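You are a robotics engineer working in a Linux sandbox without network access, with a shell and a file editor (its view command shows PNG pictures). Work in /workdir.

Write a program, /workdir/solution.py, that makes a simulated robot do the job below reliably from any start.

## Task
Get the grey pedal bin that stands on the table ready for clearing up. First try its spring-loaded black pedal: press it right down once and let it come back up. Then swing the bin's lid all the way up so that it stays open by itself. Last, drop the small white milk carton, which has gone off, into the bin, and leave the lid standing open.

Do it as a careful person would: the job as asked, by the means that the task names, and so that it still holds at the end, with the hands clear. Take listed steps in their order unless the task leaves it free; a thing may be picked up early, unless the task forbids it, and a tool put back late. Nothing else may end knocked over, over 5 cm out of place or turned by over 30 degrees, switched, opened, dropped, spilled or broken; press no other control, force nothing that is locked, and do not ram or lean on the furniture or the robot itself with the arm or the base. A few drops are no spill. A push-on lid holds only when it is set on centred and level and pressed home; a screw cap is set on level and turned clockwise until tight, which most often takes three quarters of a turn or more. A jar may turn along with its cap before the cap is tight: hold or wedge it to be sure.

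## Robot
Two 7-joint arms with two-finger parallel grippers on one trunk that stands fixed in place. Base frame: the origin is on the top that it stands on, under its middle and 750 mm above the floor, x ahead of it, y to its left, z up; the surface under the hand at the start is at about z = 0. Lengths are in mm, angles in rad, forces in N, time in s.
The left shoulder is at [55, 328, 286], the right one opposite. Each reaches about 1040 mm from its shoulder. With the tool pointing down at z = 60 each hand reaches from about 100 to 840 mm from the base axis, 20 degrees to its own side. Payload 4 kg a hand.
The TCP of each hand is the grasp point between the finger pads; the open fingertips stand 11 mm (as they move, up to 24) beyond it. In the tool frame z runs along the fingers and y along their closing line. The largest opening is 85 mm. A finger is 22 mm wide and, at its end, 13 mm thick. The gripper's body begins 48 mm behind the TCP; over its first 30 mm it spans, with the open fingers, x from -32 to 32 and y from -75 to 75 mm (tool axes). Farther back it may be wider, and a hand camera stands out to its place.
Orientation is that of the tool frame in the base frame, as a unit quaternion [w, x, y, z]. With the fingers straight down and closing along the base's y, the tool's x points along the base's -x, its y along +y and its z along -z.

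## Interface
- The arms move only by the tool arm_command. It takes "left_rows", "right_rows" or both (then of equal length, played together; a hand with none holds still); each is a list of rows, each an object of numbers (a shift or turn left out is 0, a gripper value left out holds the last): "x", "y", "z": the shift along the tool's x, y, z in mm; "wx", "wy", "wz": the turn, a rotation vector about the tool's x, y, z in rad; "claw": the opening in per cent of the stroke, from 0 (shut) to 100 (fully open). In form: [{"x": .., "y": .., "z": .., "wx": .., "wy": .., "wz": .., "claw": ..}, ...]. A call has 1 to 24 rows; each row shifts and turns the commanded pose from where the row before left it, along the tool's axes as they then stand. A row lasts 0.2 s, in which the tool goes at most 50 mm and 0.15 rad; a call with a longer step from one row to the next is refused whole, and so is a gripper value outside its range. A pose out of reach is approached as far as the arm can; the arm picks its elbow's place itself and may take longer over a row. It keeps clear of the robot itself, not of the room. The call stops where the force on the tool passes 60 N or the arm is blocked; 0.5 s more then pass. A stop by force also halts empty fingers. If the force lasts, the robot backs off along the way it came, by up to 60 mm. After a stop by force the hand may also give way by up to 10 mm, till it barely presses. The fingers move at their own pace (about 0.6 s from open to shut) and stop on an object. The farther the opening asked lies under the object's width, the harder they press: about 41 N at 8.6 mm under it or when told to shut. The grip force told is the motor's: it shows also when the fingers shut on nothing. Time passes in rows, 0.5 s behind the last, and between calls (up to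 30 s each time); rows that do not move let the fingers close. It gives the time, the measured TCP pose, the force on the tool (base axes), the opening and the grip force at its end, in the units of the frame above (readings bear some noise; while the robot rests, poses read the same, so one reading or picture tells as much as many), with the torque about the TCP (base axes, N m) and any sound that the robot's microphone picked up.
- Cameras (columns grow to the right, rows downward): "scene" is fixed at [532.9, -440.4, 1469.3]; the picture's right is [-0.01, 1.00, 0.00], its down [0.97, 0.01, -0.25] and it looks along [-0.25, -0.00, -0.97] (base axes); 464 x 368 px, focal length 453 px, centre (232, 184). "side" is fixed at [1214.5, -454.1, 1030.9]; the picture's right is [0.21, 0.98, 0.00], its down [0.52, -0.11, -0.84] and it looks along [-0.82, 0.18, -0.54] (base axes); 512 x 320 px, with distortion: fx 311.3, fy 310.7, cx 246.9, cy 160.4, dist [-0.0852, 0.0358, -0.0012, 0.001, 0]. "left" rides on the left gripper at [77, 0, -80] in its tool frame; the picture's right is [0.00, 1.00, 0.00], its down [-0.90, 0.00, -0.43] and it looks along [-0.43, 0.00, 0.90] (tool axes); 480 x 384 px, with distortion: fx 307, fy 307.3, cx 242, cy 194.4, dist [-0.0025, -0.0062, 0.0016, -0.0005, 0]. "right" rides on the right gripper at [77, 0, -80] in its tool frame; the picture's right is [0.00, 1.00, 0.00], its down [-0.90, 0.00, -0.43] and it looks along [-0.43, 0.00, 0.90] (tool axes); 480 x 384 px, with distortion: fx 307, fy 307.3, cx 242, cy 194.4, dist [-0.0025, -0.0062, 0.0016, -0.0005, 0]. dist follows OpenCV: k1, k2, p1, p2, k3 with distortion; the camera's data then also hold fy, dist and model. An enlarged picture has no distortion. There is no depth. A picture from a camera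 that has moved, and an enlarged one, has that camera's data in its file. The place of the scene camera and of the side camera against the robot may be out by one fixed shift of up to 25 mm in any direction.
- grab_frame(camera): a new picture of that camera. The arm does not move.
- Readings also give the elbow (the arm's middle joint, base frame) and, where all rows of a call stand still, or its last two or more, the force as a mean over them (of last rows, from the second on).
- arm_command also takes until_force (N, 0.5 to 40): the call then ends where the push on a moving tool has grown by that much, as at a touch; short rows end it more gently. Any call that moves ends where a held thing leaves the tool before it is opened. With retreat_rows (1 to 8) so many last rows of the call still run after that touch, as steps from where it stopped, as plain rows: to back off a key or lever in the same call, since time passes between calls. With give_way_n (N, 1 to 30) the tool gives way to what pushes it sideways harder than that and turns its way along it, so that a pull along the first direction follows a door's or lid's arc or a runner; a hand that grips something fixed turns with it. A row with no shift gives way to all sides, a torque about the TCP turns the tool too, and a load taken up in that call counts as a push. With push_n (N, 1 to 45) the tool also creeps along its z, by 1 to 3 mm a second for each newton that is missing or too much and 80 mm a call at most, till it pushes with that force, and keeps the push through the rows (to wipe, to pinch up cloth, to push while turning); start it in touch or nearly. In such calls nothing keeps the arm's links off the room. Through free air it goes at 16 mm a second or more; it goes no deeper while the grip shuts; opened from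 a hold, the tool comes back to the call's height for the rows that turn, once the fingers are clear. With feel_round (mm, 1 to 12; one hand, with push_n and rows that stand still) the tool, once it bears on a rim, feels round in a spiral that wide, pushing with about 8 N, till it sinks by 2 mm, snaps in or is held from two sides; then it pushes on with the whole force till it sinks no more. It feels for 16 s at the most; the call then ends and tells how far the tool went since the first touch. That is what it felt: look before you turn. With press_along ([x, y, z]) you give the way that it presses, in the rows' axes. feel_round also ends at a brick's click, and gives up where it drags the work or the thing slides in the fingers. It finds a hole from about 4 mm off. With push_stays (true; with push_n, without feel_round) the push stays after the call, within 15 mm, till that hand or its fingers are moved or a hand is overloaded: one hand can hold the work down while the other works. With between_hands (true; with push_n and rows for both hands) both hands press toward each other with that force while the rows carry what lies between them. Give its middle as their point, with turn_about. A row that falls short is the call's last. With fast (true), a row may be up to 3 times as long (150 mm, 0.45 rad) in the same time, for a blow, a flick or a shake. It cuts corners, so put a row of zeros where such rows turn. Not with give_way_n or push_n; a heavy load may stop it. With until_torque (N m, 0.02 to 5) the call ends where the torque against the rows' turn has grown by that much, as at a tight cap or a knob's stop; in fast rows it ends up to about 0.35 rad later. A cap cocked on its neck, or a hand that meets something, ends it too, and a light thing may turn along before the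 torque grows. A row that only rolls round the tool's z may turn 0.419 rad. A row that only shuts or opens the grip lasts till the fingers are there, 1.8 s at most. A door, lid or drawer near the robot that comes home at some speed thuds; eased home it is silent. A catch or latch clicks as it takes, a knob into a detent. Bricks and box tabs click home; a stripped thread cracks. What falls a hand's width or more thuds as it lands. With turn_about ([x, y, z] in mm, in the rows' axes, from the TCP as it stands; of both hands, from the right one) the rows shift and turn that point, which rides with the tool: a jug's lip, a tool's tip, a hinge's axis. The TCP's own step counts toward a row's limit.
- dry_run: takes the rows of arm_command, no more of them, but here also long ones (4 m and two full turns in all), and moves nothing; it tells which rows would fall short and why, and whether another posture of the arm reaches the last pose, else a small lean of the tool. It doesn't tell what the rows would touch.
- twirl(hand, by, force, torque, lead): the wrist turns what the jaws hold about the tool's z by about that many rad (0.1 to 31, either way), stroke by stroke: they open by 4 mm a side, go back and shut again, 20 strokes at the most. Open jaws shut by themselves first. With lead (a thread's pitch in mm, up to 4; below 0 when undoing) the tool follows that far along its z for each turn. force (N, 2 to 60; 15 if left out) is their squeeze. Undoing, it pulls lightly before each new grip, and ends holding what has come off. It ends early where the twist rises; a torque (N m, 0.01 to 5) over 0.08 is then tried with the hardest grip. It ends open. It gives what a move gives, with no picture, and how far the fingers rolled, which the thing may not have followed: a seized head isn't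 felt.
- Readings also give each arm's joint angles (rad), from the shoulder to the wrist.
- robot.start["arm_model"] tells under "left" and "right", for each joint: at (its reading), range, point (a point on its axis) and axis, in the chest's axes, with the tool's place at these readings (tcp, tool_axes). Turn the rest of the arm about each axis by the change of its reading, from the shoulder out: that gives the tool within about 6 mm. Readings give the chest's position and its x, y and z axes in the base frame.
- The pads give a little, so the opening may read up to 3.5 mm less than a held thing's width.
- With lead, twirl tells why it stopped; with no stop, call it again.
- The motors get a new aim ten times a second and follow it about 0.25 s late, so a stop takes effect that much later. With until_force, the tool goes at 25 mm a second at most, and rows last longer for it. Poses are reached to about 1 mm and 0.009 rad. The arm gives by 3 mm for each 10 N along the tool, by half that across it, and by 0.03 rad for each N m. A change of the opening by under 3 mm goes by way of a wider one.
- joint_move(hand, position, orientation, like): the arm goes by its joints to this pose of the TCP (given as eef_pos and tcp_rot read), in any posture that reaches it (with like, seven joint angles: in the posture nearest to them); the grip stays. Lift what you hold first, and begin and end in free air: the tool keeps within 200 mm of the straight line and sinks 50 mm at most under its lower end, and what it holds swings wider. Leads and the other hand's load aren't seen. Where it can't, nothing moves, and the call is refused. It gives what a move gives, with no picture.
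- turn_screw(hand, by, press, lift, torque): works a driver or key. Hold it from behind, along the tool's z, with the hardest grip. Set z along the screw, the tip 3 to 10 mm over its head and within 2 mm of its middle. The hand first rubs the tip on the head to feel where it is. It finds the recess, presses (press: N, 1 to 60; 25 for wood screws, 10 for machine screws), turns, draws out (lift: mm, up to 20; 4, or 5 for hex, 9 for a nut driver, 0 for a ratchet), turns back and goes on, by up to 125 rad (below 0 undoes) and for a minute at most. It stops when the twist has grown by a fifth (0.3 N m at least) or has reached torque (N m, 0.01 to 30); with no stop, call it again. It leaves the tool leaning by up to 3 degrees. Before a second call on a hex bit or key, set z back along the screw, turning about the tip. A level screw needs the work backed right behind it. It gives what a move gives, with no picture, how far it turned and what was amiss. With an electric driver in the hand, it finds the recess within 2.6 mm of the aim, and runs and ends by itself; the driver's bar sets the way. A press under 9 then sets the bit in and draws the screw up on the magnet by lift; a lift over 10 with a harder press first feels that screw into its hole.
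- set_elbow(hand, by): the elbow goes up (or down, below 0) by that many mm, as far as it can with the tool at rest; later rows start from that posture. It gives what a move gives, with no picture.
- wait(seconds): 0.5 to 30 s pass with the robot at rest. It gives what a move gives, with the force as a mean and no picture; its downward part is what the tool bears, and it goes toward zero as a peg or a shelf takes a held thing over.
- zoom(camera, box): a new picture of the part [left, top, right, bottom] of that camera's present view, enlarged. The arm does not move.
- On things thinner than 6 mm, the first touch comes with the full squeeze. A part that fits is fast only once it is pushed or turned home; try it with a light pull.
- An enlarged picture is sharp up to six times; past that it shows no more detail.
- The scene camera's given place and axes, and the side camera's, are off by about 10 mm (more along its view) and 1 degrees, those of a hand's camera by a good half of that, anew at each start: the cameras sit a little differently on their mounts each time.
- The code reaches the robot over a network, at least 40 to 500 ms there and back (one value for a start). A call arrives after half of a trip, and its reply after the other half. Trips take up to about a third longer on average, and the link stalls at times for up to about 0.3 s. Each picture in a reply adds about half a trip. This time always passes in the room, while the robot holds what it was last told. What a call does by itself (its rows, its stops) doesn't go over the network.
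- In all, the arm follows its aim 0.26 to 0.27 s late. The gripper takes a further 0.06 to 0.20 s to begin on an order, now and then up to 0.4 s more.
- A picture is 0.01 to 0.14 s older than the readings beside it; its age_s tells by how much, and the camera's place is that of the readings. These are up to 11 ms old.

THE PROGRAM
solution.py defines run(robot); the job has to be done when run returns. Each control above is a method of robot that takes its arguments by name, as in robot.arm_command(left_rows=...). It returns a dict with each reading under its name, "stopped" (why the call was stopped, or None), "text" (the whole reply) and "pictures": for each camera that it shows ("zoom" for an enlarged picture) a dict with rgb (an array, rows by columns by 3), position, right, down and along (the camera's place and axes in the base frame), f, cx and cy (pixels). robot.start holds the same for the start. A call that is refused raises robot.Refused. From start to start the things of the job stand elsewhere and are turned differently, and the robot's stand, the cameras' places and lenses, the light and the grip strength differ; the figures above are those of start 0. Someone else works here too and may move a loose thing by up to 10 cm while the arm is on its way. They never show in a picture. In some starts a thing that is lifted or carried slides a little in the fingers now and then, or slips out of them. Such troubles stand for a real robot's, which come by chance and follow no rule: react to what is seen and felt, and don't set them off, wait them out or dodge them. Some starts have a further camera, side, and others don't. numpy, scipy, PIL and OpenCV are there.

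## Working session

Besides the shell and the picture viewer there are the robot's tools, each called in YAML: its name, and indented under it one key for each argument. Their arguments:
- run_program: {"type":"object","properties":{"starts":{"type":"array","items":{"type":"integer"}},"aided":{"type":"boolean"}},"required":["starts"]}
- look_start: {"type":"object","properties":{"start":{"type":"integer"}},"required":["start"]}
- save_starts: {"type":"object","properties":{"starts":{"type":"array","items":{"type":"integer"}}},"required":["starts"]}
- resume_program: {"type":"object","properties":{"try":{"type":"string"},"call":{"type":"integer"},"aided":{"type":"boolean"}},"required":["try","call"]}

Start 0 reads:
time: 0.0
left_eef_pos: [373.6, 335.4, 390.0]
left_tcp_rot: [0.0, 0.0, 1.0, 0.0]
left_force: [0.5, -0.2, -0.5]
left_wrist_torque: [0.02, -0.01, -0.03]
left_gripper_width: 85.5
left_grasp_force: 0.0
left_joint angles: [-1.861, -0.258, -1.452, 1.567, -0.257, 1.604, -2.738]
left_elbow: [83.0, 220.7, 691.1]
right_eef_pos: [373.8, -335.4, 390.1]
right_tcp_rot: [0.0, 0.0, 1.0, 0.0]
right_force: [0.4, -0.2, -1.0]
right_wrist_torque: [0.0, -0.03, 0.01]
right_gripper_width: 85.3
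right_grasp_force: 0.1
right_joint angles: [1.995, -0.686, 1.086, 1.62, 0.618, 1.831, 2.299]
right_elbow: [171.8, -564.8, 614.6]
chest position: [0.1, -0.1, 285.6]
chest axes: [[1.0, 0.0, 0.0], [0.0, 1.0, 0.0], [0.0, 0.0, 1.0]]
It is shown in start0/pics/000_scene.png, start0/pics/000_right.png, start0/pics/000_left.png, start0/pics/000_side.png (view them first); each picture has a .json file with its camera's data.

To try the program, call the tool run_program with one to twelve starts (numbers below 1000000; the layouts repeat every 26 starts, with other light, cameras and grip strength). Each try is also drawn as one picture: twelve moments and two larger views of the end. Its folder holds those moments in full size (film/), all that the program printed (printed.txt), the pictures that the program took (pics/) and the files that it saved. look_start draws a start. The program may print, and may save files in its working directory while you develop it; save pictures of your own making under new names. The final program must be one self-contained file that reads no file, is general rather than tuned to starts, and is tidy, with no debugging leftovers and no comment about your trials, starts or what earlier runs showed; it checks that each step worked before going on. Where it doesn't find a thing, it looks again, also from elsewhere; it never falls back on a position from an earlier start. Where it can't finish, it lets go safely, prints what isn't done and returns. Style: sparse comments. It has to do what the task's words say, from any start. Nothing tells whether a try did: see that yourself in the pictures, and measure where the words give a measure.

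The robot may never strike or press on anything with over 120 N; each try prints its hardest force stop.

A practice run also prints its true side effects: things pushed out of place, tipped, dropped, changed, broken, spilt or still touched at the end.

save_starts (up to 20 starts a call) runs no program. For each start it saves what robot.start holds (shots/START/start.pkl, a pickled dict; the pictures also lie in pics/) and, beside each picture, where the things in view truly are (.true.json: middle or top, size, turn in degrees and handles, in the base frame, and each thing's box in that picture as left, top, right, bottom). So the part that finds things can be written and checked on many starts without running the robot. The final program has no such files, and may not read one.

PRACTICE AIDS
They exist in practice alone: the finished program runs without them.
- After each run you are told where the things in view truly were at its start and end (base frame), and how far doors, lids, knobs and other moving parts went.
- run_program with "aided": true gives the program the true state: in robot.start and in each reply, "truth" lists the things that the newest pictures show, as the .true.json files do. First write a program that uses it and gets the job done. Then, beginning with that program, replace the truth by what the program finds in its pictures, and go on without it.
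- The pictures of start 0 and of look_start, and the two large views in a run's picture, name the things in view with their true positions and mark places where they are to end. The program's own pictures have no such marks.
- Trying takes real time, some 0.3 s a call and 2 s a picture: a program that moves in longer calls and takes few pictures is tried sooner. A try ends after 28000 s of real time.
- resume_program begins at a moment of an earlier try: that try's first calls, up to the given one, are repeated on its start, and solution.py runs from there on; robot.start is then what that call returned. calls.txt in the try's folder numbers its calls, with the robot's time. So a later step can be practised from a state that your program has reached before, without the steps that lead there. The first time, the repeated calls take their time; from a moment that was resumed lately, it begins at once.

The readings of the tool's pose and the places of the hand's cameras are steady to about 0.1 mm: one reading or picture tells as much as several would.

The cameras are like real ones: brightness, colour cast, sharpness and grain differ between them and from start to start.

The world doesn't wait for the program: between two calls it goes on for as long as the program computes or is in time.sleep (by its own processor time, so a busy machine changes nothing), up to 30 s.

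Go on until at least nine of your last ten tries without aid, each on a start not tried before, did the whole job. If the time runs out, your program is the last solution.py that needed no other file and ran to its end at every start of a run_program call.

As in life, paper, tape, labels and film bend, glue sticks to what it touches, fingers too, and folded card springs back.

```bash
cd /workdir; ls -laR . | head -50; cat start0/pics/*.json | head -150; nproc; free -g; python3 -c "import cv2, scipy, numpy, sys; print(cv2.__version__, scipy.__version__, numpy.__version__, sys.version)"
```

```text
.:
total 16
drwxr-xr-x  4 agent agent 4096 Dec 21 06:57 .
drwxr-xr-x 22 root  root  4096 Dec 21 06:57 ..
drwxr-xr-x  2 agent agent 4096 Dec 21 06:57 pics
drwxr-xr-x  3 agent agent 4096 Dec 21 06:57 start0

./pics:
total 8
drwxr-xr-x 2 agent agent 4096 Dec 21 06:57 .
drwxr-xr-x 4 agent agent 4096 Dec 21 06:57 ..

./start0:
total 12
drwxr-xr-x 3 agent agent 4096 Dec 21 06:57 .
drwxr-xr-x 4 agent agent 4096 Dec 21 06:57 ..
drwxr-xr-x 2 agent agent 4096 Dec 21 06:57 pics

./start0/pics:
total 940
drwxr-xr-x 2 agent agent   4096 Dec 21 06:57 .
drwxr-xr-x 3 agent agent   4096 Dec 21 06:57 ..
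-rw-r--r-- 1 agent agent    274 Jan  1  1970 000_left.json
-rw-r--r-- 1 agent agent 219592 Jan  1  1970 000_left.png
-rw-r--r-- 1 agent agent    275 Jan  1  1970 000_right.json
-rw-r--r-- 1 agent agent 249862 Jan  1  1970 000_right.png
-rw-r--r-- 1 agent agent    196 Jan  1  1970 000_scene.json
-rw-r--r-- 1 agent agent 229569 Jan  1  1970 000_scene.png
-rw-r--r-- 1 agent agent    275 Jan  1  1970 000_side.json
-rw-r--r-- 1 agent agent 226410 Jan  1  1970 000_side.png
{"position": [296.6, 335.4, 470.2], "right": [-0.0006, 1.0, -0.0006], "down": [0.9022, 0.0008, 0.4313], "along": [0.4313, -0.0003, -0.9022], "f": 307.0, "cx": 242.0, "cy": 194.4, "fy": 307.3, "dist": [-0.0025, -0.0062, 0.0016, -0.0005, 0], "model": "radial", "age_s": 0.032}{"position": [297.0, -335.6, 470.1], "right": [0.0005, 1.0, -0.0002], "down": [0.9019, -0.0004, 0.4318], "along": [0.4318, -0.0003, -0.9019], "f": 307.0, "cx": 242.0, "cy": 194.4, "fy": 307.3, "dist": [-0.0025, -0.0062, 0.0016, -0.0005, 0], "model": "radial", "age_s": 0.031}{"position": [532.9, -440.4, 1469.3], "right": [-0.0134, 0.9999, 0.0], "down": [0.9682, 0.013, -0.2499], "along": [-0.2499, -0.0034, -0.9683], "f": 453.3, "cx": 232.0, "cy": 184.0, "age_s": 0.043}{"position": [1214.5, -454.1, 1030.9], "right": [0.2143, 0.9768, 0.0], "down": [0.5235, -0.1148, -0.8443], "along": [-0.8247, 0.1809, -0.5359], "f": 311.3, "cx": 246.9, "cy": 160.4, "fy": 310.7, "dist": [-0.0852, 0.0358, -0.0012, 0.001, 0], "model": "radial", "age_s": 0.016}2
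               total        used        free      shared  buff/cache   available
Mem:               3           0           3           0           0           3
Swap:              0           0           0
4.12.0 1.16.1 2.3.5 3.13.15 (main, Aug  5 2026, 12:25:43) [GCC 15.3.0]
```

View /workdir/start0/pics/000_scene.png

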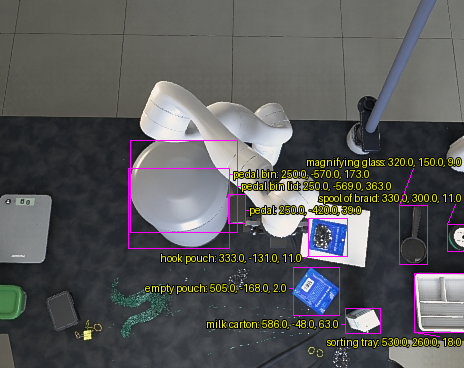

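View /workdir/start0/pics/000_right.png

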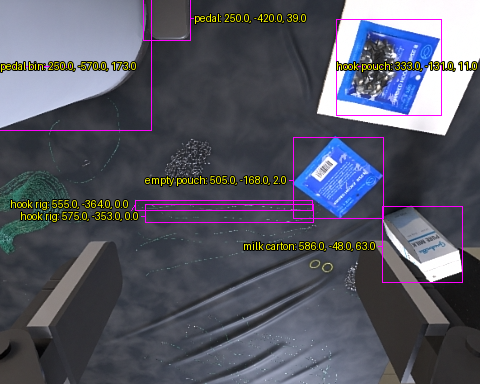

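View /workdir/start0/pics/000_left.png

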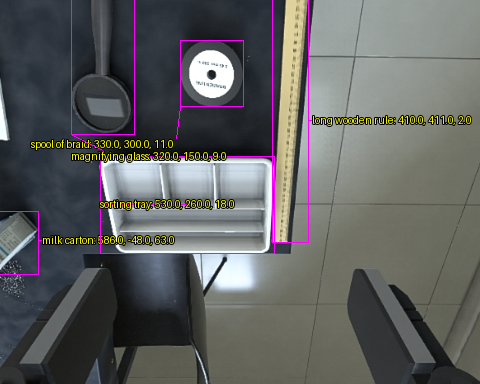

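View /workdir/start0/pics/000_side.png

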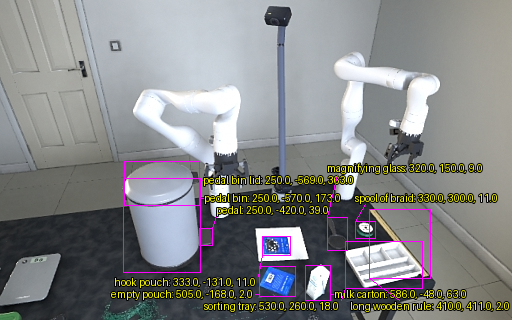

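save_starts:
  starts: [0,1,2,3,4,5,6,7,8,9,10,11,12,13,14,15,16,17,18,19]

```text
shots/0: start.pkl, pics/000_scene.true.json, pics/000_right.true.json, pics/000_left.true.json, pics/000_side.true.json
shots/1: start.pkl, pics/000_scene.true.json, pics/000_right.true.json, pics/000_left.true.json, pics/000_side.true.json
shots/2: start.pkl, pics/000_scene.true.json, pics/000_right.true.json, pics/000_left.true.json, pics/000_side.true.json
shots/3: start.pkl, pics/000_scene.true.json, pics/000_right.true.json, pics/000_left.true.json, pics/000_side.true.json
shots/4: start.pkl, pics/000_scene.true.json, pics/000_right.true.json, pics/000_left.true.json, pics/000_side.true.json
shots/5: start.pkl, pics/000_scene.true.json, pics/000_right.true.json, pics/000_left.true.json, pics/000_side.true.json
shots/6: start.pkl, pics/000_scene.true.json, pics/000_right.true.json, pics/000_left.true.json, pics/000_side.true.json
shots/7: start.pkl, pics/000_scene.true.json, pics/000_right.true.json, pics/000_left.true.json, pics/000_side.true.json
shots/8: start.pkl, pics/000_scene.true.json, pics/000_right.true.json, pics/000_left.true.json, pics/000_side.true.json
shots/9: start.pkl, pics/000_scene.true.json, pics/000_right.true.json, pics/000_left.true.json, pics/000_side.true.json
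shots/10: start.pkl, pics/000_scene.true.json, pics/000_right.true.json, pics/000_left.true.json, pics/000_side.true.json
shots/11: start.pkl, pics/000_scene.true.json, pics/000_right.true.json, pics/000_left.true.json, pics/000_side.true.json
shots/12: start.pkl, pics/000_scene.true.json, pics/000_right.true.json, pics/000_left.true.json, pics/000_side.true.json
shots/13: start.pkl, pics/000_scene.true.json, pics/000_right.true.json, pics/000_left.true.json, pics/000_side.true.json
shots/14: start.pkl, pics/000_scene.true.json, pics/000_right.true.json, pics/000_left.true.json, pics/000_side.true.json
shots/15: start.pkl, pics/000_scene.true.json, pics/000_right.true.json, pics/000_left.true.json, pics/000_side.true.json
shots/16: start.pkl, pics/000_scene.true.json, pics/000_right.true.json, pics/000_left.true.json, pics/000_side.true.json
shots/17: start.pkl, pics/000_scene.true.json, pics/000_right.true.json, pics/000_left.true.json, pics/000_side.true.json
shots/18: start.pkl, pics/000_scene.true.json, pics/000_right.true.json, pics/000_left.true.json, pics/000_side.true.json
shots/19: start.pkl, pics/000_scene.true.json, pics/000_right.true.json, pics/000_left.true.json, pics/000_side.true.json
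```

```bash
cd /workdir; ls shots/0 shots/0/pics; cat shots/0/pics/000_scene.true.json; echo; python3 -c "
import pickle
s=pickle.load(open('shots/0/start.pkl','rb'))
for k,v in s.items():
    if k=='pictures':
        for c,p in v.items():
            print(c,{a:(b.shape if hasattr(b,'shape') and a=='rgb' else b) for a,b in p.items()})
    else: print(k,repr(v))
"
```

```text
shots/0:
pics
start.pkl

shots/0/pics:
000_left.json
000_left.png
000_left.true.json
000_right.json
000_right.png
000_right.true.json
000_scene.json
000_scene.png
000_scene.true.json
000_side.json
000_side.png
000_side.true.json
{"time_s": 0.0, "things": [{"name": "pedal", "centre": [250.0, -420.0, 39.0], "handles": [[250.0, -417.0, 44.0]], "moves": "turns", "axis": [-1.0, 0.0, 0.0], "pivot": [250.0, -665.0, 36.0], "now": -0.0, "shut_open": [0.0, 6.0], "box": [228, 194, 245, 223]}, {"name": "pedal bin lid", "centre": [250.0, -569.0, 363.0], "handles": [[250.0, -433.0, 351.0]], "moves": "turns", "axis": [1.0, 0.0, 0.0], "pivot": [250.0, -695.0, 349.0], "now": -0.0, "shut_open": [0.0, 94.0], "box": [130, 140, 237, 232]}, {"name": "milk carton", "centre": [586.0, -48.0, 63.0], "size": [52.0, 57.0, 124.0], "yaw": -155.0, "tilt": 2, "foot_top_z": [0.0, 126.0], "box": [345, 308, 380, 333]}, {"name": "spool of braid", "centre": [330.0, 300.0, 11.0], "size": [84.0, 84.0, 22.0], "yaw": -98.0, "tilt": 0, "foot_top_z": [0.0, 22.0], "box": [447, 224, 464, 251]}, {"name": "long wooden rule", "centre": [410.0, 411.0, 2.0], "size": [410.0, 28.0, 3.0], "yaw": 0.0, "tilt": 0, "foot_top_z": [0.0, 3.0]}, {"name": "pedal bin", "centre": [250.0, -570.0, 173.0], "size": [250.0, 250.0, 345.0], "yaw": -180.0, "tilt": 0, "foot_top_z": [0.0, 345.0], "box": [128, 168, 229, 248]}, {"name": "sorting tray", "centre": [530.0,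 260.0, 18.0], "size": [260.0, 170.0, 35.0], "yaw": -90.0, "tilt": 0, "foot_top_z": [0.0, 35.0], "box": [414, 273, 464, 332]}, {"name": "magnifying glass", "centre": [320.0, 150.0, 9.0], "size": [190.0, 83.0, 18.0], "yaw": -10.0, "tilt": 0, "foot_top_z": [0.0, 18.0], "handles": [[273.0, 158.0, 9.0]], "box": [399, 205, 427, 264]}, {"name": "hook rig", "centre": [555.0, -364.0, 0.0], "corners": [[556.0, -205.0, 0.0], [556.0, -205.0, 0.0], [537.0, -512.0, 0.0], [551.0, -506.0, 0.0]], "top_z": 1.0}, {"name": "hook pouch", "centre": [333.0, -131.0, 11.0], "corners": [[395.0, -83.0, 11.0], [293.0, -64.0, 11.0], [272.0, -175.0, 11.0], [373.0, -195.0, 11.0]], "top_z": 15.0, "box": [308, 218, 347, 256]}, {"name": "hook rig", "centre": [575.0, -353.0, 0.0], "corners": [[571.0, -203.0, 0.0], [571.0, -203.0, 0.0], [552.0, -498.0, 0.0], [552.0, -498.0, 0.0]], "top_z": 0.0}, {"name": "empty pouch", "centre": [505.0, -168.0, 2.0], "corners": [[576.0, -157.0, 3.0], [496.0, -97.0, 2.0], [429.0, -185.0, 3.0], [510.0, -246.0, 3.0]], "top_z": 5.0, "box": [293, 267, 339, 315]}]}
stopped None
text 'time: 0.0\nleft_eef_pos: [373.6, 335.4, 390.0]\nleft_tcp_rot: [0.0, 0.0, 1.0, 0.0]\nleft_force: [0.5, -0.2, -0.5]\nleft_wrist_torque: [0.02, -0.01, -0.03]\nleft_gripper_width: 85.5\nleft_grasp_force: 0.0\nleft_joint angles: [-1.861, -0.258, -1.452, 1.567, -0.257, 1.604, -2.738]\nleft_elbow: [83.0, 220.7, 691.1]\nright_eef_pos: [373.8, -335.4, 390.1]\nright_tcp_rot: [0.0, 0.0, 1.0, 0.0]\nright_force: [0.4, -0.2, -1.0]\nright_wrist_torque: [0.0, -0.03, 0.01]\nright_gripper_width: 85.3\nright_grasp_force: 0.1\nright_joint angles: [1.995, -0.686, 1.086, 1.62, 0.618, 1.831, 2.299]\nright_elbow: [171.8, -564.8, 614.6]\nchest position: [0.1, -0.1, 285.6]\nchest axes: [[1.0, 0.0, 0.0], [0.0, 1.0, 0.0], [0.0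, 0.0, 1.0]]'
time 0.0
left_eef_pos [373.6, 335.4, 390.0]
left_tcp_rot [0.0, 0.0, 1.0, 0.0]
left_force [0.5, -0.2, -0.5]
left_wrist_torque [0.02, -0.01, -0.03]
left_gripper_width 85.5
left_grasp_force 0.0
left_joint angles [-1.861, -0.258, -1.452, 1.567, -0.257, 1.604, -2.738]
left_elbow [83.0, 220.7, 691.1]
right_eef_pos [373.8, -335.4, 390.1]
right_tcp_rot [0.0, 0.0, 1.0, 0.0]
right_force [0.4, -0.2, -1.0]
right_wrist_torque [0.0, -0.03, 0.01]
right_gripper_width 85.3
right_grasp_force 0.1
right_joint angles [1.995, -0.686, 1.086, 1.62, 0.618, 1.831, 2.299]
right_elbow [171.8, -564.8, 614.6]
chest position [0.1, -0.1, 285.6]
chest axes [[1.0, 0.0, 0.0], [0.0, 1.0, 0.0], [0.0, 0.0, 1.0]]
scene {'position': array([ 532.9, -440.4, 1469.3]), 'right': array([-0.0134,  0.9999,  0.    ]), 'down': array([ 0.9682,  0.013 , -0.2499]), 'along': array([-0.2499, -0.0034, -0.9683]), 'f': 453.3, 'cx': 232.0, 'cy': 184.0, 'age_s': 0.043, 'rgb': (368, 464, 3)}
right {'position': array([ 297. , -335.6,  470.1]), 'right': array([ 5.e-04,  1.e+00, -2.e-04]), 'down': array([ 9.019e-01, -4.000e-04,  4.318e-01]), 'along': array([ 4.318e-01, -3.000e-04, -9.019e-01]), 'f': 307.0, 'cx': 242.0, 'cy': 194.4, 'fy': 307.3, 'dist': array([-0.0025, -0.0062,  0.0016, -0.0005,  0.    ]), 'model': 'radial', 'age_s': 0.031, 'rgb': (384, 480, 3)}
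left {'position': array([296.6, 335.4, 470.2]), 'right': array([-6.e-04,  1.e+00, -6.e-04]), 'down': array([9.022e-01, 8.000e-04, 4.313e-01]), 'along': array([ 4.313e-01, -3.000e-04, -9.022e-01]), 'f': 307.0, 'cx': 242.0, 'cy': 194.4, 'fy': 307.3, 'dist': array([-0.0025, -0.0062,  0.0016, -0.0005,  0.    ]), 'model': 'radial', 'age_s': 0.032, 'rgb': (384, 480, 3)}
side {'position': array([1214.5, -454.1, 1030.9]), 'right': array([0.2143, 0.9768, 0.    ]), 'down': array([ 0.5235, -0.1148, -0.8443]), 'along': array([-0.8247,  0.1809, -0.5359]), 'f': 311.3, 'cx': 246.9, 'cy': 160.4, 'fy': 310.7, 'dist': array([-0.0852,  0.0358, -0.0012,  0.001 ,  0.    ]), 'model': 'radial', 'age_s': 0.016, 'rgb': (320, 512, 3)}
arm_model {'left': {'at': [-1.86087, -0.25796, -1.45246, 1.568, -0.25656, 1.60378, -2.73807], 'range': [[-3.05433, 3.05433], [-2.19911, 2.19911], [-3.05433, 3.05433], [0.03491, 2.53073], [-3.05433, 3.05433], [-2.04204, 2.04204], [-3.05433, 3.05433]], 'point': [[60.0, 330.0, -128.3], [54.8, 328.5, 0.0], [64.1, 275.2, 203.5], [81.9, 218.1, 405.3], [276.0, 294.3, 410.5], [373.4, 335.7, 414.0], [373.5, 335.5, 246.5]], 'axis': [[0.0, 0.0, -1.0], [-0.9582, -0.286, 0.0], [0.073, -0.2445, 0.9669], [-0.3877, 0.8863, 0.2534], [0.9191, 0.3926, 0.0329], [-0.3928, 0.9196, -0.0003], [0.0, -0.0003, -1.0]], 'slides': [False, False, False, False, False, False, False], 'tcp': [373.5, 335.5, 104.5], 'tool_axes': [[-1.0, -0.0002, 0.0], [-0.0002, 1.0, -0.0003], [0.0, -0.0003, -1.0]]}, 'right': {'at': [1.99561, -0.68539, 1.08559, 1.61879, 0.61854, 1.83068, 2.29947], 'range': [[-3.05433, 3.05433], [-2.19911, 2.19911], [-3.05433, 3.05433], [0.03491, 2.53073], [-3.05433, 3.05433], [-2.04204, 2.04204], [-3.05433, 3.05433]], 'point': [[60.0, -330.0, -128.3], [64.9, -327.8, 0.0], [125.6, -446.5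, 162.9], [176.0, -565.0, 329.4], [305.7, -412.1, 386.6], [373.7, -335.7, 413.9], [373.7, -335.5, 246.5]], 'axis': [[0.0, 0.0, 1.0], [-0.9111, -0.4122, 0.0], [-0.2609, 0.5767, -0.7742], [-0.7072, 0.4318, 0.5599], [-0.6439, -0.7204, -0.2577], [-0.7455, 0.6665, -0.0005], [-0.0008, -0.0002, 1.0]], 'slides': [False, False, False, False, False, False, False], 'tcp': [373.9, -335.5, 104.4], 'tool_axes': [[-1.0, 0.0009, -0.0008], [0.0009, 1.0, 0.0002], [0.0008, 0.0002, -1.0]]}}
```

save_starts:
  starts: [20,21,22,23,24,25,26,27,28,29,30,31,32,33,34,35,36,37,38,39]

```text
shots/20: start.pkl, pics/000_scene.true.json, pics/000_right.true.json, pics/000_left.true.json, pics/000_side.true.json
shots/21: start.pkl, pics/000_scene.true.json, pics/000_right.true.json, pics/000_left.true.json, pics/000_side.true.json
shots/22: start.pkl, pics/000_scene.true.json, pics/000_right.true.json, pics/000_left.true.json, pics/000_side.true.json
shots/23: start.pkl, pics/000_scene.true.json, pics/000_right.true.json, pics/000_left.true.json, pics/000_side.true.json
shots/24: start.pkl, pics/000_scene.true.json, pics/000_right.true.json, pics/000_left.true.json, pics/000_side.true.json
shots/25: start.pkl, pics/000_scene.true.json, pics/000_right.true.json, pics/000_left.true.json, pics/000_side.true.json
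shots/26: start.pkl, pics/000_scene.true.json, pics/000_right.true.json, pics/000_left.true.json, pics/000_side.true.json
shots/27: start.pkl, pics/000_scene.true.json, pics/000_right.true.json, pics/000_left.true.json, pics/000_side.true.json
shots/28: start.pkl, pics/000_scene.true.json, pics/000_right.true.json, pics/000_left.true.json, pics/000_side.true.json
shots/29: start.pkl, pics/000_scene.true.json, pics/000_right.true.json, pics/000_left.true.json, pics/000_side.true.json
shots/30: start.pkl, pics/000_scene.true.json, pics/000_right.true.json, pics/000_left.true.json, pics/000_side.true.json
shots/31: start.pkl, pics/000_scene.true.json, pics/000_right.true.json, pics/000_left.true.json, pics/000_side.true.json
shots/32: start.pkl, pics/000_scene.true.json, pics/000_right.true.json, pics/000_left.true.json, pics/000_side.true.json
shots/33: start.pkl, pics/000_scene.true.json, pics/000_right.true.json, pics/000_left.true.json, pics/000_side.true.json
shots/34: start.pkl, pics/000_scene.true.json, pics/000_right.true.json, pics/000_left.true.json, pics/000_side.true.json
shots/35: start.pkl, pics/000_scene.true.json, pics/000_right.true.json, pics/000_left.true.json, pics/000_side.true.json
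shots/36: start.pkl, pics/000_scene.true.json, pics/000_right.true.json, pics/000_left.true.json, pics/000_side.true.json
shots/37: start.pkl, pics/000_scene.true.json, pics/000_right.true.json, pics/000_left.true.json, pics/000_side.true.json
shots/38: start.pkl, pics/000_scene.true.json, pics/000_right.true.json, pics/000_left.true.json, pics/000_side.true.json
shots/39: start.pkl, pics/000_scene.true.json, pics/000_right.true.json, pics/000_left.true.json, pics/000_side.true.json
```

```bash
cd /workdir; mkdir -p tools view; cat > tools/summ.py <<'E'
import pickle, json, glob, sys, numpy as np
for i in range(int(sys.argv[1]),int(sys.argv[2])):
    s=pickle.load(open(f'shots/{i}/start.pkl','rb'))
    T={}
    for f in glob.glob(f'shots/{i}/pics/*.true.json'):
        for t in json.load(open(f))['things']:
            T.setdefault(t['name'],t)
    b=T.get('pedal bin');p=T.get('pedal');l=T.get('pedal bin lid');m=T.get('milk carton')
    print(i,list(s['pictures']),'R',s['right_eef_pos'],'L',s['left_eef_pos'],'chest',s['chest position'], 'cam',s['pictures']['scene']['position'], s['pictures']['scene']['f'])
    print('   bin',b['centre'],b['size'],b['yaw'],'ped',p['centre'],p['handles'],p['axis'],p['shut_open'],'lid',l['pivot'],l['shut_open'])
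    print('   milk',m and (m['centre'],m['size'],m['yaw'],m['tilt']), len(T))
E
python3 tools/summ.py 0 40
```

```text
0 ['scene', 'right', 'left', 'side'] R [373.8, -335.4, 390.1] L [373.6, 335.4, 390.0] chest [0.1, -0.1, 285.6] cam [ 532.9 -440.4 1469.3] 453.3
   bin [250.0, -570.0, 173.0] [250.0, 250.0, 345.0] -180.0 ped [250.0, -420.0, 39.0] [[250.0, -417.0, 44.0]] [-1.0, 0.0, 0.0] [0.0, 6.0] lid [250.0, -695.0, 349.0] [0.0, 94.0]
   milk ([586.0, -48.0, 63.0], [52.0, 57.0, 124.0], -155.0, 2) 11
1 ['scene', 'right', 'left', 'side'] R [373.8, -335.5, 390.4] L [373.6, 335.5, 390.0] chest [0.3, -0.2, 285.7] cam [ 262.  -302.5 1504.3] 403.7
   bin [250.0, -570.0, 173.0] [250.0, 250.0, 345.0] -180.0 ped [250.0, -420.0, 39.0] [[250.0, -417.0, 44.0]] [-1.0, 0.0, 0.0] [0.0, 6.0] lid [250.0, -695.0, 349.0] [0.0, 94.0]
   milk ([567.0, 8.0, 62.0], [52.0, 57.0, 124.0], -170.0, 1) 11
2 ['scene', 'right', 'left', 'side'] R [374.0, -335.5, 390.4] L [373.6, 335.3, 390.1] chest [0.2, 0.1, 285.8] cam [ 630.7 -471.1 1435.7] 442.0
   bin [250.0, -570.0, 173.0] [250.0, 250.0, 345.0] -180.0 ped [250.0, -420.0, 39.0] [[250.0, -417.0, 44.0]] [-1.0, 0.0, 0.0] [0.0, 6.0] lid [250.0, -695.0, 349.0] [0.0, 94.0]
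   milk ([562.0, -98.0, 64.0], [52.0, 57.0, 124.0], 57.0, 3) 11
3 ['scene', 'right', 'left', 'side'] R [373.4, -335.4, 390.3] L [374.0, 335.5, 390.3] chest [0.0, 0.1, 285.8] cam [ 817.6  423.1 1454.5] 300.0Traceback (most recent call last):
  File "/workdir/tools/summ.py", line 10, in <module>
    print('   bin',b['centre'],b['size'],b['yaw'],'ped',p['centre'],p['handles'],p['axis'],p['shut_open'],'lid',l['pivot'],l['shut_open'])
                   ~^^^^^^^^^^
TypeError: 'NoneType' object is not subscriptable
```

```bash
cd /workdir; cat > tools/mont.py <<'E'
import pickle, sys, numpy as np, cv2
cam=sys.argv[1]; a=int(sys.argv[2]); b=int(sys.argv[3]); cols=int(sys.argv[4]) if len(sys.argv)>4 else 4
ims=[]
for i in range(a,b):
    s=pickle.load(open(f'shots/{i}/start.pkl','rb'))
    if cam not in s['pictures']: continue
    im=s['pictures'][cam]['rgb'][:,:,::-1].copy()
    cv2.putText(im,str(i),(5,20),0,0.7,(0,255,255),2)
    ims.append(im)
H=max(i.shape[0] for i in ims);W=max(i.shape[1] for i in ims)
rows=(len(ims)+cols-1)//cols
o=np.zeros((rows*H,cols*W,3),np.uint8)
for k,im in enumerate(ims):
    o[k//cols*H:k//cols*H+im.shape[0],k%cols*W:k%cols*W+im.shape[1]]=im
cv2.imwrite(f'view/m_{cam}_{a}.png',o)
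E
python3 tools/mont.py scene 0 12; python3 tools/mont.py scene 12 24;python3 tools/mont.py side 0 12; python3 tools/mont.py right 0 12
```

```text
(no output)
```

View /workdir/view/m_scene_0.png

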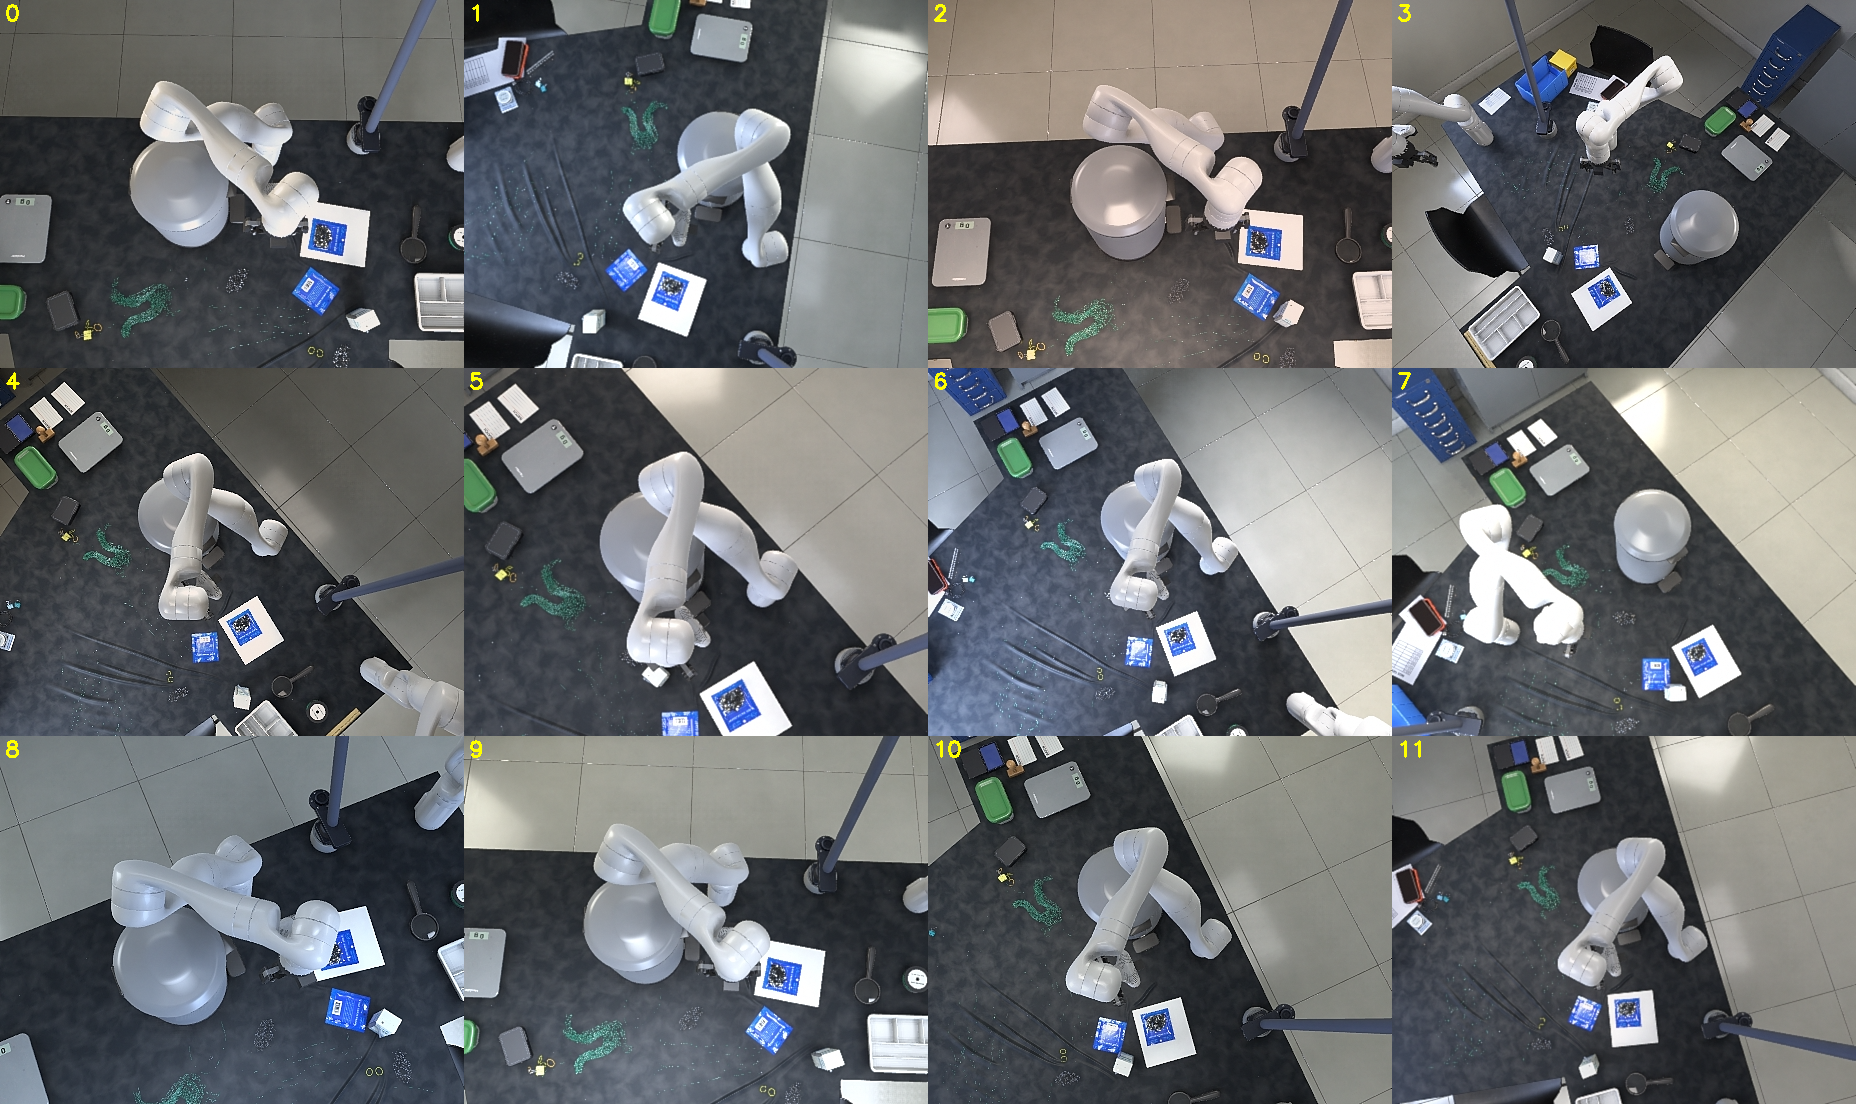

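```bash
cd /workdir; cat > tools/summ.py <<'E'
import pickle, json, glob, sys, numpy as np
for i in range(int(sys.argv[1]),int(sys.argv[2])):
    s=pickle.load(open(f'shots/{i}/start.pkl','rb'))
    T={}
    for f in glob.glob(f'shots/{i}/pics/*.true.json'):
        for t in json.load(open(f))['things']:
            T.setdefault(t['name'],t)
    b=T.get('pedal bin');p=T.get('pedal');l=T.get('pedal bin lid');m=T.get('milk carton')
    print(i,len(s['pictures']),'R',s['right_eef_pos'],'cam',s['pictures']['scene']['position'], s['pictures']['scene']['f'], 'side', s['pictures'].get('side',{}).get('position'))
    print('   bin',b and (b['centre'],b['yaw']),'ped',p and (p['centre'],p['axis']),'lid',l and (l['centre'],l['pivot']),'milk',m and (m['centre'],m['yaw'],m['tilt']), len(T))
E
python3 tools/summ.py 0 40
```

```text
0 4 R [373.8, -335.4, 390.1] cam [ 532.9 -440.4 1469.3] 453.3 side [1214.5 -454.1 1030.9]
   bin ([250.0, -570.0, 173.0], -180.0) ped ([250.0, -420.0, 39.0], [-1.0, 0.0, 0.0]) lid ([250.0, -569.0, 363.0], [250.0, -695.0, 349.0]) milk ([586.0, -48.0, 63.0], -155.0, 2) 11
1 4 R [373.8, -335.5, 390.4] cam [ 262.  -302.5 1504.3] 403.7 side [1344.2 -401.  1431.1]
   bin ([250.0, -570.0, 173.0], -180.0) ped ([250.0, -420.0, 39.0], [-1.0, 0.0, 0.0]) lid ([250.0, -569.0, 363.0], [250.0, -695.0, 349.0]) milk ([567.0, 8.0, 62.0], -170.0, 1) 11
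2 4 R [374.0, -335.5, 390.4] cam [ 630.7 -471.1 1435.7] 442.0 side [1259.9 -318.1 1529.5]
   bin ([250.0, -570.0, 173.0], -180.0) ped ([250.0, -420.0, 39.0], [-1.0, 0.0, 0.0]) lid ([250.0, -569.0, 363.0], [250.0, -695.0, 349.0]) milk ([562.0, -98.0, 64.0], 57.0, 3) 11
3 4 R [373.4, -335.4, 390.3] cam [ 817.6  423.1 1454.5] 300.0 side [1403.1  -30.3 1481.4]
   bin None ped ([658.0, 615.0, 39.0], [0.71, 0.71, 0.0]) lid ([552.0, 721.0, 363.0], [463.0, 810.0, 349.0]) milk ([663.0, 118.0, 63.0], 69.0, 3) 5
4 4 R [374.0, -335.4, 390.2] cam [ 289.4 -314.  1502. ] 372.1 side [1217.9 -634.2 1440.6]
   bin ([250.0, -570.0, 173.0], -180.0) ped ([250.0, -420.0, 39.0], [-1.0, 0.0, 0.0]) lid ([250.0, -569.0, 363.0], [250.0, -695.0, 349.0]) milk ([507.0, 54.0, 62.0], 39.0, 0) 11
5 4 R [373.8, -335.3, 390.2] cam [ 354.8 -266.3 1505.8] 505.5 side [ 934.8 -275.2 1296.6]
   bin ([250.0, -570.0, 173.0], -180.0) ped ([250.0, -420.0, 39.0], [-1.0, 0.0, 0.0]) lid ([250.0, -569.0, 363.0], [250.0, -695.0, 349.0]) milk ([455.0, -336.0, 62.0], -169.0, 0) 11
6 4 R [373.9, -335.5, 390.3] cam [ 341.8 -255.3 1508.6] 357.2 side [ 887.7 -431.  1310.8]
   bin ([250.0, -570.0, 173.0], -180.0) ped ([250.0, -420.0, 39.0], [-1.0, 0.0, 0.0]) lid ([250.0, -569.0, 363.0], [250.0, -695.0, 349.0]) milk ([501.0, -7.0, 62.0], -39.0, 0) 11
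7 4 R [373.3, -335.5, 390.1] cam [ 520.8  233.1 1528.9] 385.2 side [1524.   276.6 1403.4]
   bin None ped ([658.0, 615.0, 39.0], [0.71, 0.71, 0.0]) lid ([552.0, 721.0, 363.0], [463.0, 810.0, 349.0]) milk ([718.0, 211.0, 64.0], -78.0, 4) 5
8 4 R [373.9, -335.5, 390.1] cam [ 470.5 -529.6 1449.4] 505.5 side [1074.3 -496.1 1174.1]
   bin ([250.0, -570.0, 173.0], -180.0) ped ([250.0, -420.0, 39.0], [-1.0, 0.0, 0.0]) lid ([250.0, -569.0, 363.0], [250.0, -695.0, 349.0]) milk ([573.0, -114.0, 64.0], 123.0, 4) 11
9 4 R [373.9, -335.5, 390.1] cam [ 523.3 -426.1 1473. ] 456.6 side [ 930.2 -771.2 1122.9]
   bin ([250.0, -570.0, 173.0], -180.0) ped ([250.0, -420.0, 39.0], [-1.0, 0.0, 0.0]) lid ([250.0, -569.0, 363.0], [250.0, -695.0, 349.0]) milk ([582.0, -9.0, 62.0], -161.0, 0) 11
10 4 R [373.8, -335.4, 390.2] cam [ 281.5 -278.9 1505.9] 401.4 side [1002.3 -622.7 1125.7]
   bin ([250.0, -570.0, 173.0], -180.0) ped ([250.0, -420.0, 39.0], [-1.0, 0.0, 0.0]) lid ([250.0, -569.0, 363.0], [250.0, -695.0, 349.0]) milk ([487.0, -71.0, 63.0], -134.0, 2) 11
11 4 R [373.8, -335.4, 390.2] cam [ 259.  -297.3 1503.4] 361.4 side [1326.  -514.5 1391.5]
   bin ([250.0, -570.0, 173.0], -180.0) ped ([250.0, -420.0, 39.0], [-1.0, 0.0, 0.0]) lid ([250.0, -569.0, 363.0], [250.0, -695.0, 349.0]) milk ([524.0, 16.0, 62.0], 97.0, 0) 11
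12 4 R [373.4, -335.5, 390.2] cam [ 741.8  404.  1484.7] 428.4 side [1010.4  887.1 1140.3]
   bin None ped ([658.0, 615.0, 39.0], [0.71, 0.71, 0.0]) lid ([552.0, 721.0, 363.0], [463.0, 810.0, 349.0]) milk ([650.0, 230.0, 65.0], 67.0, 0) 5
13 4 R [373.8, -335.4, 390.2] cam [  91.2  170.  1431.1] 439.9 side [1011.5 -556.1 1165.7]
   bin ([250.0, -570.0, 173.0], -180.0) ped ([250.0, -420.0, 39.0], [-1.0, 0.0, 0.0]) lid ([250.0, -569.0, 363.0], [250.0, -695.0, 349.0]) milk ([505.0, -254.0, 63.0], 83.0, 3) 11
14 4 R [374.0, -335.5, 390.1] cam [ 231.1   93.3 1475.4] 319.9 side [ 753.1 -675.  1269. ]
   bin ([250.0, -570.0, 173.0], -180.0) ped ([250.0, -420.0, 39.0], [-1.0, 0.0, 0.0]) lid ([250.0, -569.0, 363.0], [250.0, -695.0, 349.0]) milk ([474.0, 61.0, 62.0], -16.0, 0) 11
15 4 R [373.7, -335.6, 390.0] cam [ 370.4 -235.2 1507.3] 342.3 side [ 872.7 -469.8 1298.3]
   bin ([250.0, -570.0, 173.0], -180.0) ped ([250.0, -420.0, 39.0], [-1.0, 0.0, 0.0]) lid ([250.0, -569.0, 363.0], [250.0, -695.0, 349.0]) milk ([479.0, 40.0, 62.0], -116.0, 0) 11
16 4 R [373.9, -335.6, 390.1] cam [ 300.3 -283.1 1504.6] 331.0 side [1210.3  -57.8 1528.1]
   bin ([250.0, -570.0, 173.0], -180.0) ped ([250.0, -420.0, 39.0], [-1.0, 0.0, 0.0]) lid ([250.0, -569.0, 363.0], [250.0, -695.0, 349.0]) milk ([479.0, 78.0, 62.0], -96.0, 0) 11
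17 4 R [373.7, -335.7, 390.1] cam [ 467.1 -504.3 1462.1] 505.5 side [1026.4 -132.6 1296.4]
   bin ([250.0, -570.0, 173.0], -180.0) ped ([250.0, -420.0, 39.0], [-1.0, 0.0, 0.0]) lid ([250.0, -569.0, 363.0], [250.0, -695.0, 349.0]) milk ([608.0, -81.0, 63.0], -164.0, 3) 11
18 4 R [373.9, -335.6, 390.2] cam [ 466.2 -504.5 1442.8] 505.5 side [1292.8 -202.9 1451.2]
   bin ([250.0, -570.0, 173.0], -180.0) ped ([250.0, -420.0, 39.0], [-1.0, 0.0, 0.0]) lid ([250.0, -569.0, 363.0], [250.0, -695.0, 349.0]) milk ([446.0, -311.0, 62.0], -85.0, 0) 11
19 4 R [374.1, -335.4, 390.4] cam [ 299.3 -283.3 1510.6] 312.2 side [ 925.3 -550.6 1281.5]
   bin ([250.0, -570.0, 173.0], -180.0) ped ([250.0, -420.0, 39.0], [-1.0, 0.0, 0.0]) lid ([250.0, -569.0, 363.0], [250.0, -695.0, 349.0]) milk ([621.0, 76.0, 62.0], 180.0, 0) 11
20 4 R [373.8, -335.5, 390.4] cam [ 347.5 -296.8 1503.2] 505.5 side [1209.7 -353.9 1519.3]
   bin ([250.0, -570.0, 173.0], -180.0) ped ([250.0, -420.0, 39.0], [-1.0, 0.0, 0.0]) lid ([250.0, -569.0, 363.0], [250.0, -695.0, 349.0]) milk ([462.0, -320.0, 62.0], 81.0, 0) 11
21 4 R [373.9, -335.5, 390.0] cam [ 121.   140.9 1447.4] 440.5 side [1020.4 -775.7  980.4]
   bin ([250.0, -570.0, 173.0], -180.0) ped ([250.0, -420.0, 39.0], [-1.0, 0.0, 0.0]) lid ([250.0, -569.0, 363.0], [250.0, -695.0, 349.0]) milk ([491.0, -314.0, 62.0], 52.0, 0) 11
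22 4 R [373.8, -335.4, 390.2] cam [ 172.4   49.3 1483.9] 445.8 side [ 963.  -292.2 1227.3]
   bin ([250.0, -570.0, 173.0], -180.0) ped ([250.0, -420.0, 39.0], [-1.0, 0.0, 0.0]) lid ([250.0, -569.0, 363.0], [250.0, -695.0, 349.0]) milk ([342.0, -303.0, 62.0], 139.0, 0) 11
23 4 R [373.9, -335.4, 390.3] cam [ 700.1 -405.1 1426.1] 422.4 side [1217.5  -39.7 1556.2]
   bin ([250.0, -570.0, 173.0], -180.0) ped ([250.0, -420.0, 39.0], [-1.0, 0.0, 0.0]) lid ([250.0, -569.0, 363.0], [250.0, -695.0, 349.0]) milk ([548.0, 21.0, 62.0], -43.0, 0) 11
24 4 R [373.8, -335.5, 390.0] cam [ 245.1 -348.1 1496.2] 440.8 side [ 916.6 -748.7 1145.5]
   bin ([250.0, -570.0, 173.0], -180.0) ped ([250.0, -420.0, 39.0], [-1.0, 0.0, 0.0]) lid ([250.0, -569.0, 363.0], [250.0, -695.0, 349.0]) milk ([562.0, -11.0, 63.0], -63.0, 2) 11
25 4 R [374.0, -335.6, 390.1] cam [ 521.6 -483.5 1442.2] 505.5 side [ 904.8   42.6 1303.5]
   bin ([250.0, -570.0, 173.0], -180.0) ped ([250.0, -420.0, 39.0], [-1.0, 0.0, 0.0]) lid ([250.0, -569.0, 363.0], [250.0, -695.0, 349.0]) milk ([478.0, -186.0, 65.0], 177.0, 0) 11
26 4 R [373.9, -335.4, 390.2] cam [ 558.1 -455.1 1460.7] 459.4 side [1211.  -328.4 1081.3]
   bin ([250.0, -570.0, 173.0], -180.0) ped ([250.0, -420.0, 39.0], [-1.0, 0.0, 0.0]) lid ([250.0, -569.0, 363.0], [250.0, -695.0, 349.0]) milk ([586.0, -48.0, 63.0], -155.0, 2) 11
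27 4 R [373.9, -335.5, 390.1] cam [ 319.4 -341.1 1501.9] 395.6 side [ 959.1 -691.9 1152.3]
   bin ([250.0, -570.0, 173.0], -180.0) ped ([250.0, -420.0, 39.0], [-1.0, 0.0, 0.0]) lid ([250.0, -569.0, 363.0], [250.0, -695.0, 349.0]) milk ([567.0, 8.0, 62.0], -170.0, 1) 11
28 4 R [373.9, -335.4, 390.2] cam [ 514.  -494.9 1453.7] 505.5 side [1113.6 -410.3 1160.5]
   bin ([250.0, -570.0, 173.0], -180.0) ped ([250.0, -420.0, 39.0], [-1.0, 0.0, 0.0]) lid ([250.0, -569.0, 363.0], [250.0, -695.0, 349.0]) milk ([562.0, -98.0, 64.0], 57.0, 3) 11
29 4 R [373.5, -335.5, 390.3] cam [ 718.2  234.1 1497.7] 347.5 side [1132.1  734.3 1150.4]
   bin None ped ([658.0, 615.0, 39.0], [0.71, 0.71, 0.0]) lid ([552.0, 721.0, 363.0], [463.0, 810.0, 349.0]) milk ([663.0, 118.0, 63.0], 69.0, 3) 5
30 4 R [373.8, -335.4, 390.1] cam [ 240.5 -373.2 1489.8] 394.3 side [1008.6 -295.8 1253.1]
   bin ([250.0, -570.0, 173.0], -180.0) ped ([250.0, -420.0, 39.0], [-1.0, 0.0, 0.0]) lid ([250.0, -569.0, 363.0], [250.0, -695.0, 349.0]) milk ([507.0, 54.0, 62.0], 39.0, 0) 11
31 4 R [373.8, -335.3, 390.1] cam [ 154.8  193.3 1437.2] 445.2 side [ 834.  -532.1 1294.6]
   bin ([250.0, -570.0, 173.0], -180.0) ped ([250.0, -420.0, 39.0], [-1.0, 0.0, 0.0]) lid ([250.0, -569.0, 363.0], [250.0, -695.0, 349.0]) milk ([455.0, -336.0, 62.0], -169.0, 0) 11
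32 4 R [374.1, -335.6, 390.2] cam [ 622.8 -471.6 1423.6] 501.7 side [1400.2 -711.7 1187.6]
   bin ([250.0, -570.0, 173.0], -180.0) ped ([250.0, -420.0, 39.0], [-1.0, 0.0, 0.0]) lid ([250.0, -569.0, 363.0], [250.0, -695.0, 349.0]) milk ([501.0, -7.0, 62.0], -39.0, 0) 11
33 4 R [373.4, -335.3, 390.3] cam [ 194.8  533.3 1464.6] 505.5 side [ 813.   889.5 1256.4]
   bin None ped ([658.0, 615.0, 39.0], [0.71, 0.71, 0.0]) lid ([552.0, 721.0, 363.0], [463.0, 810.0, 349.0]) milk ([718.0, 211.0, 64.0], -78.0, 4) 5
34 4 R [374.0, -335.5, 390.4] cam [ 533.7 -453.2 1465. ] 450.5 side [ 985.  -657.2 1166.3]
   bin ([250.0, -570.0, 173.0], -180.0) ped ([250.0, -420.0, 39.0], [-1.0, 0.0, 0.0]) lid ([250.0, -569.0, 363.0], [250.0, -695.0, 349.0]) milk ([573.0, -114.0, 64.0], 123.0, 4) 11
35 4 R [373.8, -335.5, 390.1] cam [ 510.7 -418.2 1476.9] 450.4 side [1041.1 -158.9 1270.6]
   bin ([250.0, -570.0, 173.0], -180.0) ped ([250.0, -420.0, 39.0], [-1.0, 0.0, 0.0]) lid ([250.0, -569.0, 363.0], [250.0, -695.0, 349.0]) milk ([582.0, -9.0, 62.0], -161.0, 0) 11
36 4 R [374.0, -335.6, 390.2] cam [ 586.2 -450.5 1439. ] 489.2 side [1121.2 -281.  1137.6]
   bin ([250.0, -570.0, 173.0], -180.0) ped ([250.0, -420.0, 39.0], [-1.0, 0.0, 0.0]) lid ([250.0, -569.0, 363.0], [250.0, -695.0, 349.0]) milk ([487.0, -71.0, 63.0], -134.0, 2) 11
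37 4 R [373.9, -335.6, 390.5] cam [ 554.2 -381.2 1467.5] 445.1 side [1307.8 -241.  1467.7]
   bin ([250.0, -570.0, 173.0], -180.0) ped ([250.0, -420.0, 39.0], [-1.0, 0.0, 0.0]) lid ([250.0, -569.0, 363.0], [250.0, -695.0, 349.0]) milk ([524.0, 16.0, 62.0], 97.0, 0) 11
38 4 R [373.4, -335.5, 390.2] cam [ 475.4  391.  1524.5] 432.4 side [1276.8  427.8 1138.3]
   bin None ped ([658.0, 615.0, 39.0], [0.71, 0.71, 0.0]) lid ([552.0, 721.0, 363.0], [463.0, 810.0, 349.0]) milk ([650.0, 230.0, 65.0], 67.0, 0) 5
39 4 R [373.7, -335.6, 390.2] cam [ 547.4 -508.8 1433.5] 492.0 side [1228.6 -710.6 1393.8]
   bin ([250.0, -570.0, 173.0], -180.0) ped ([250.0, -420.0, 39.0], [-1.0, 0.0, 0.0]) lid ([250.0, -569.0, 363.0], [250.0, -695.0, 349.0]) milk ([505.0, -254.0, 63.0], 83.0, 3) 11
```

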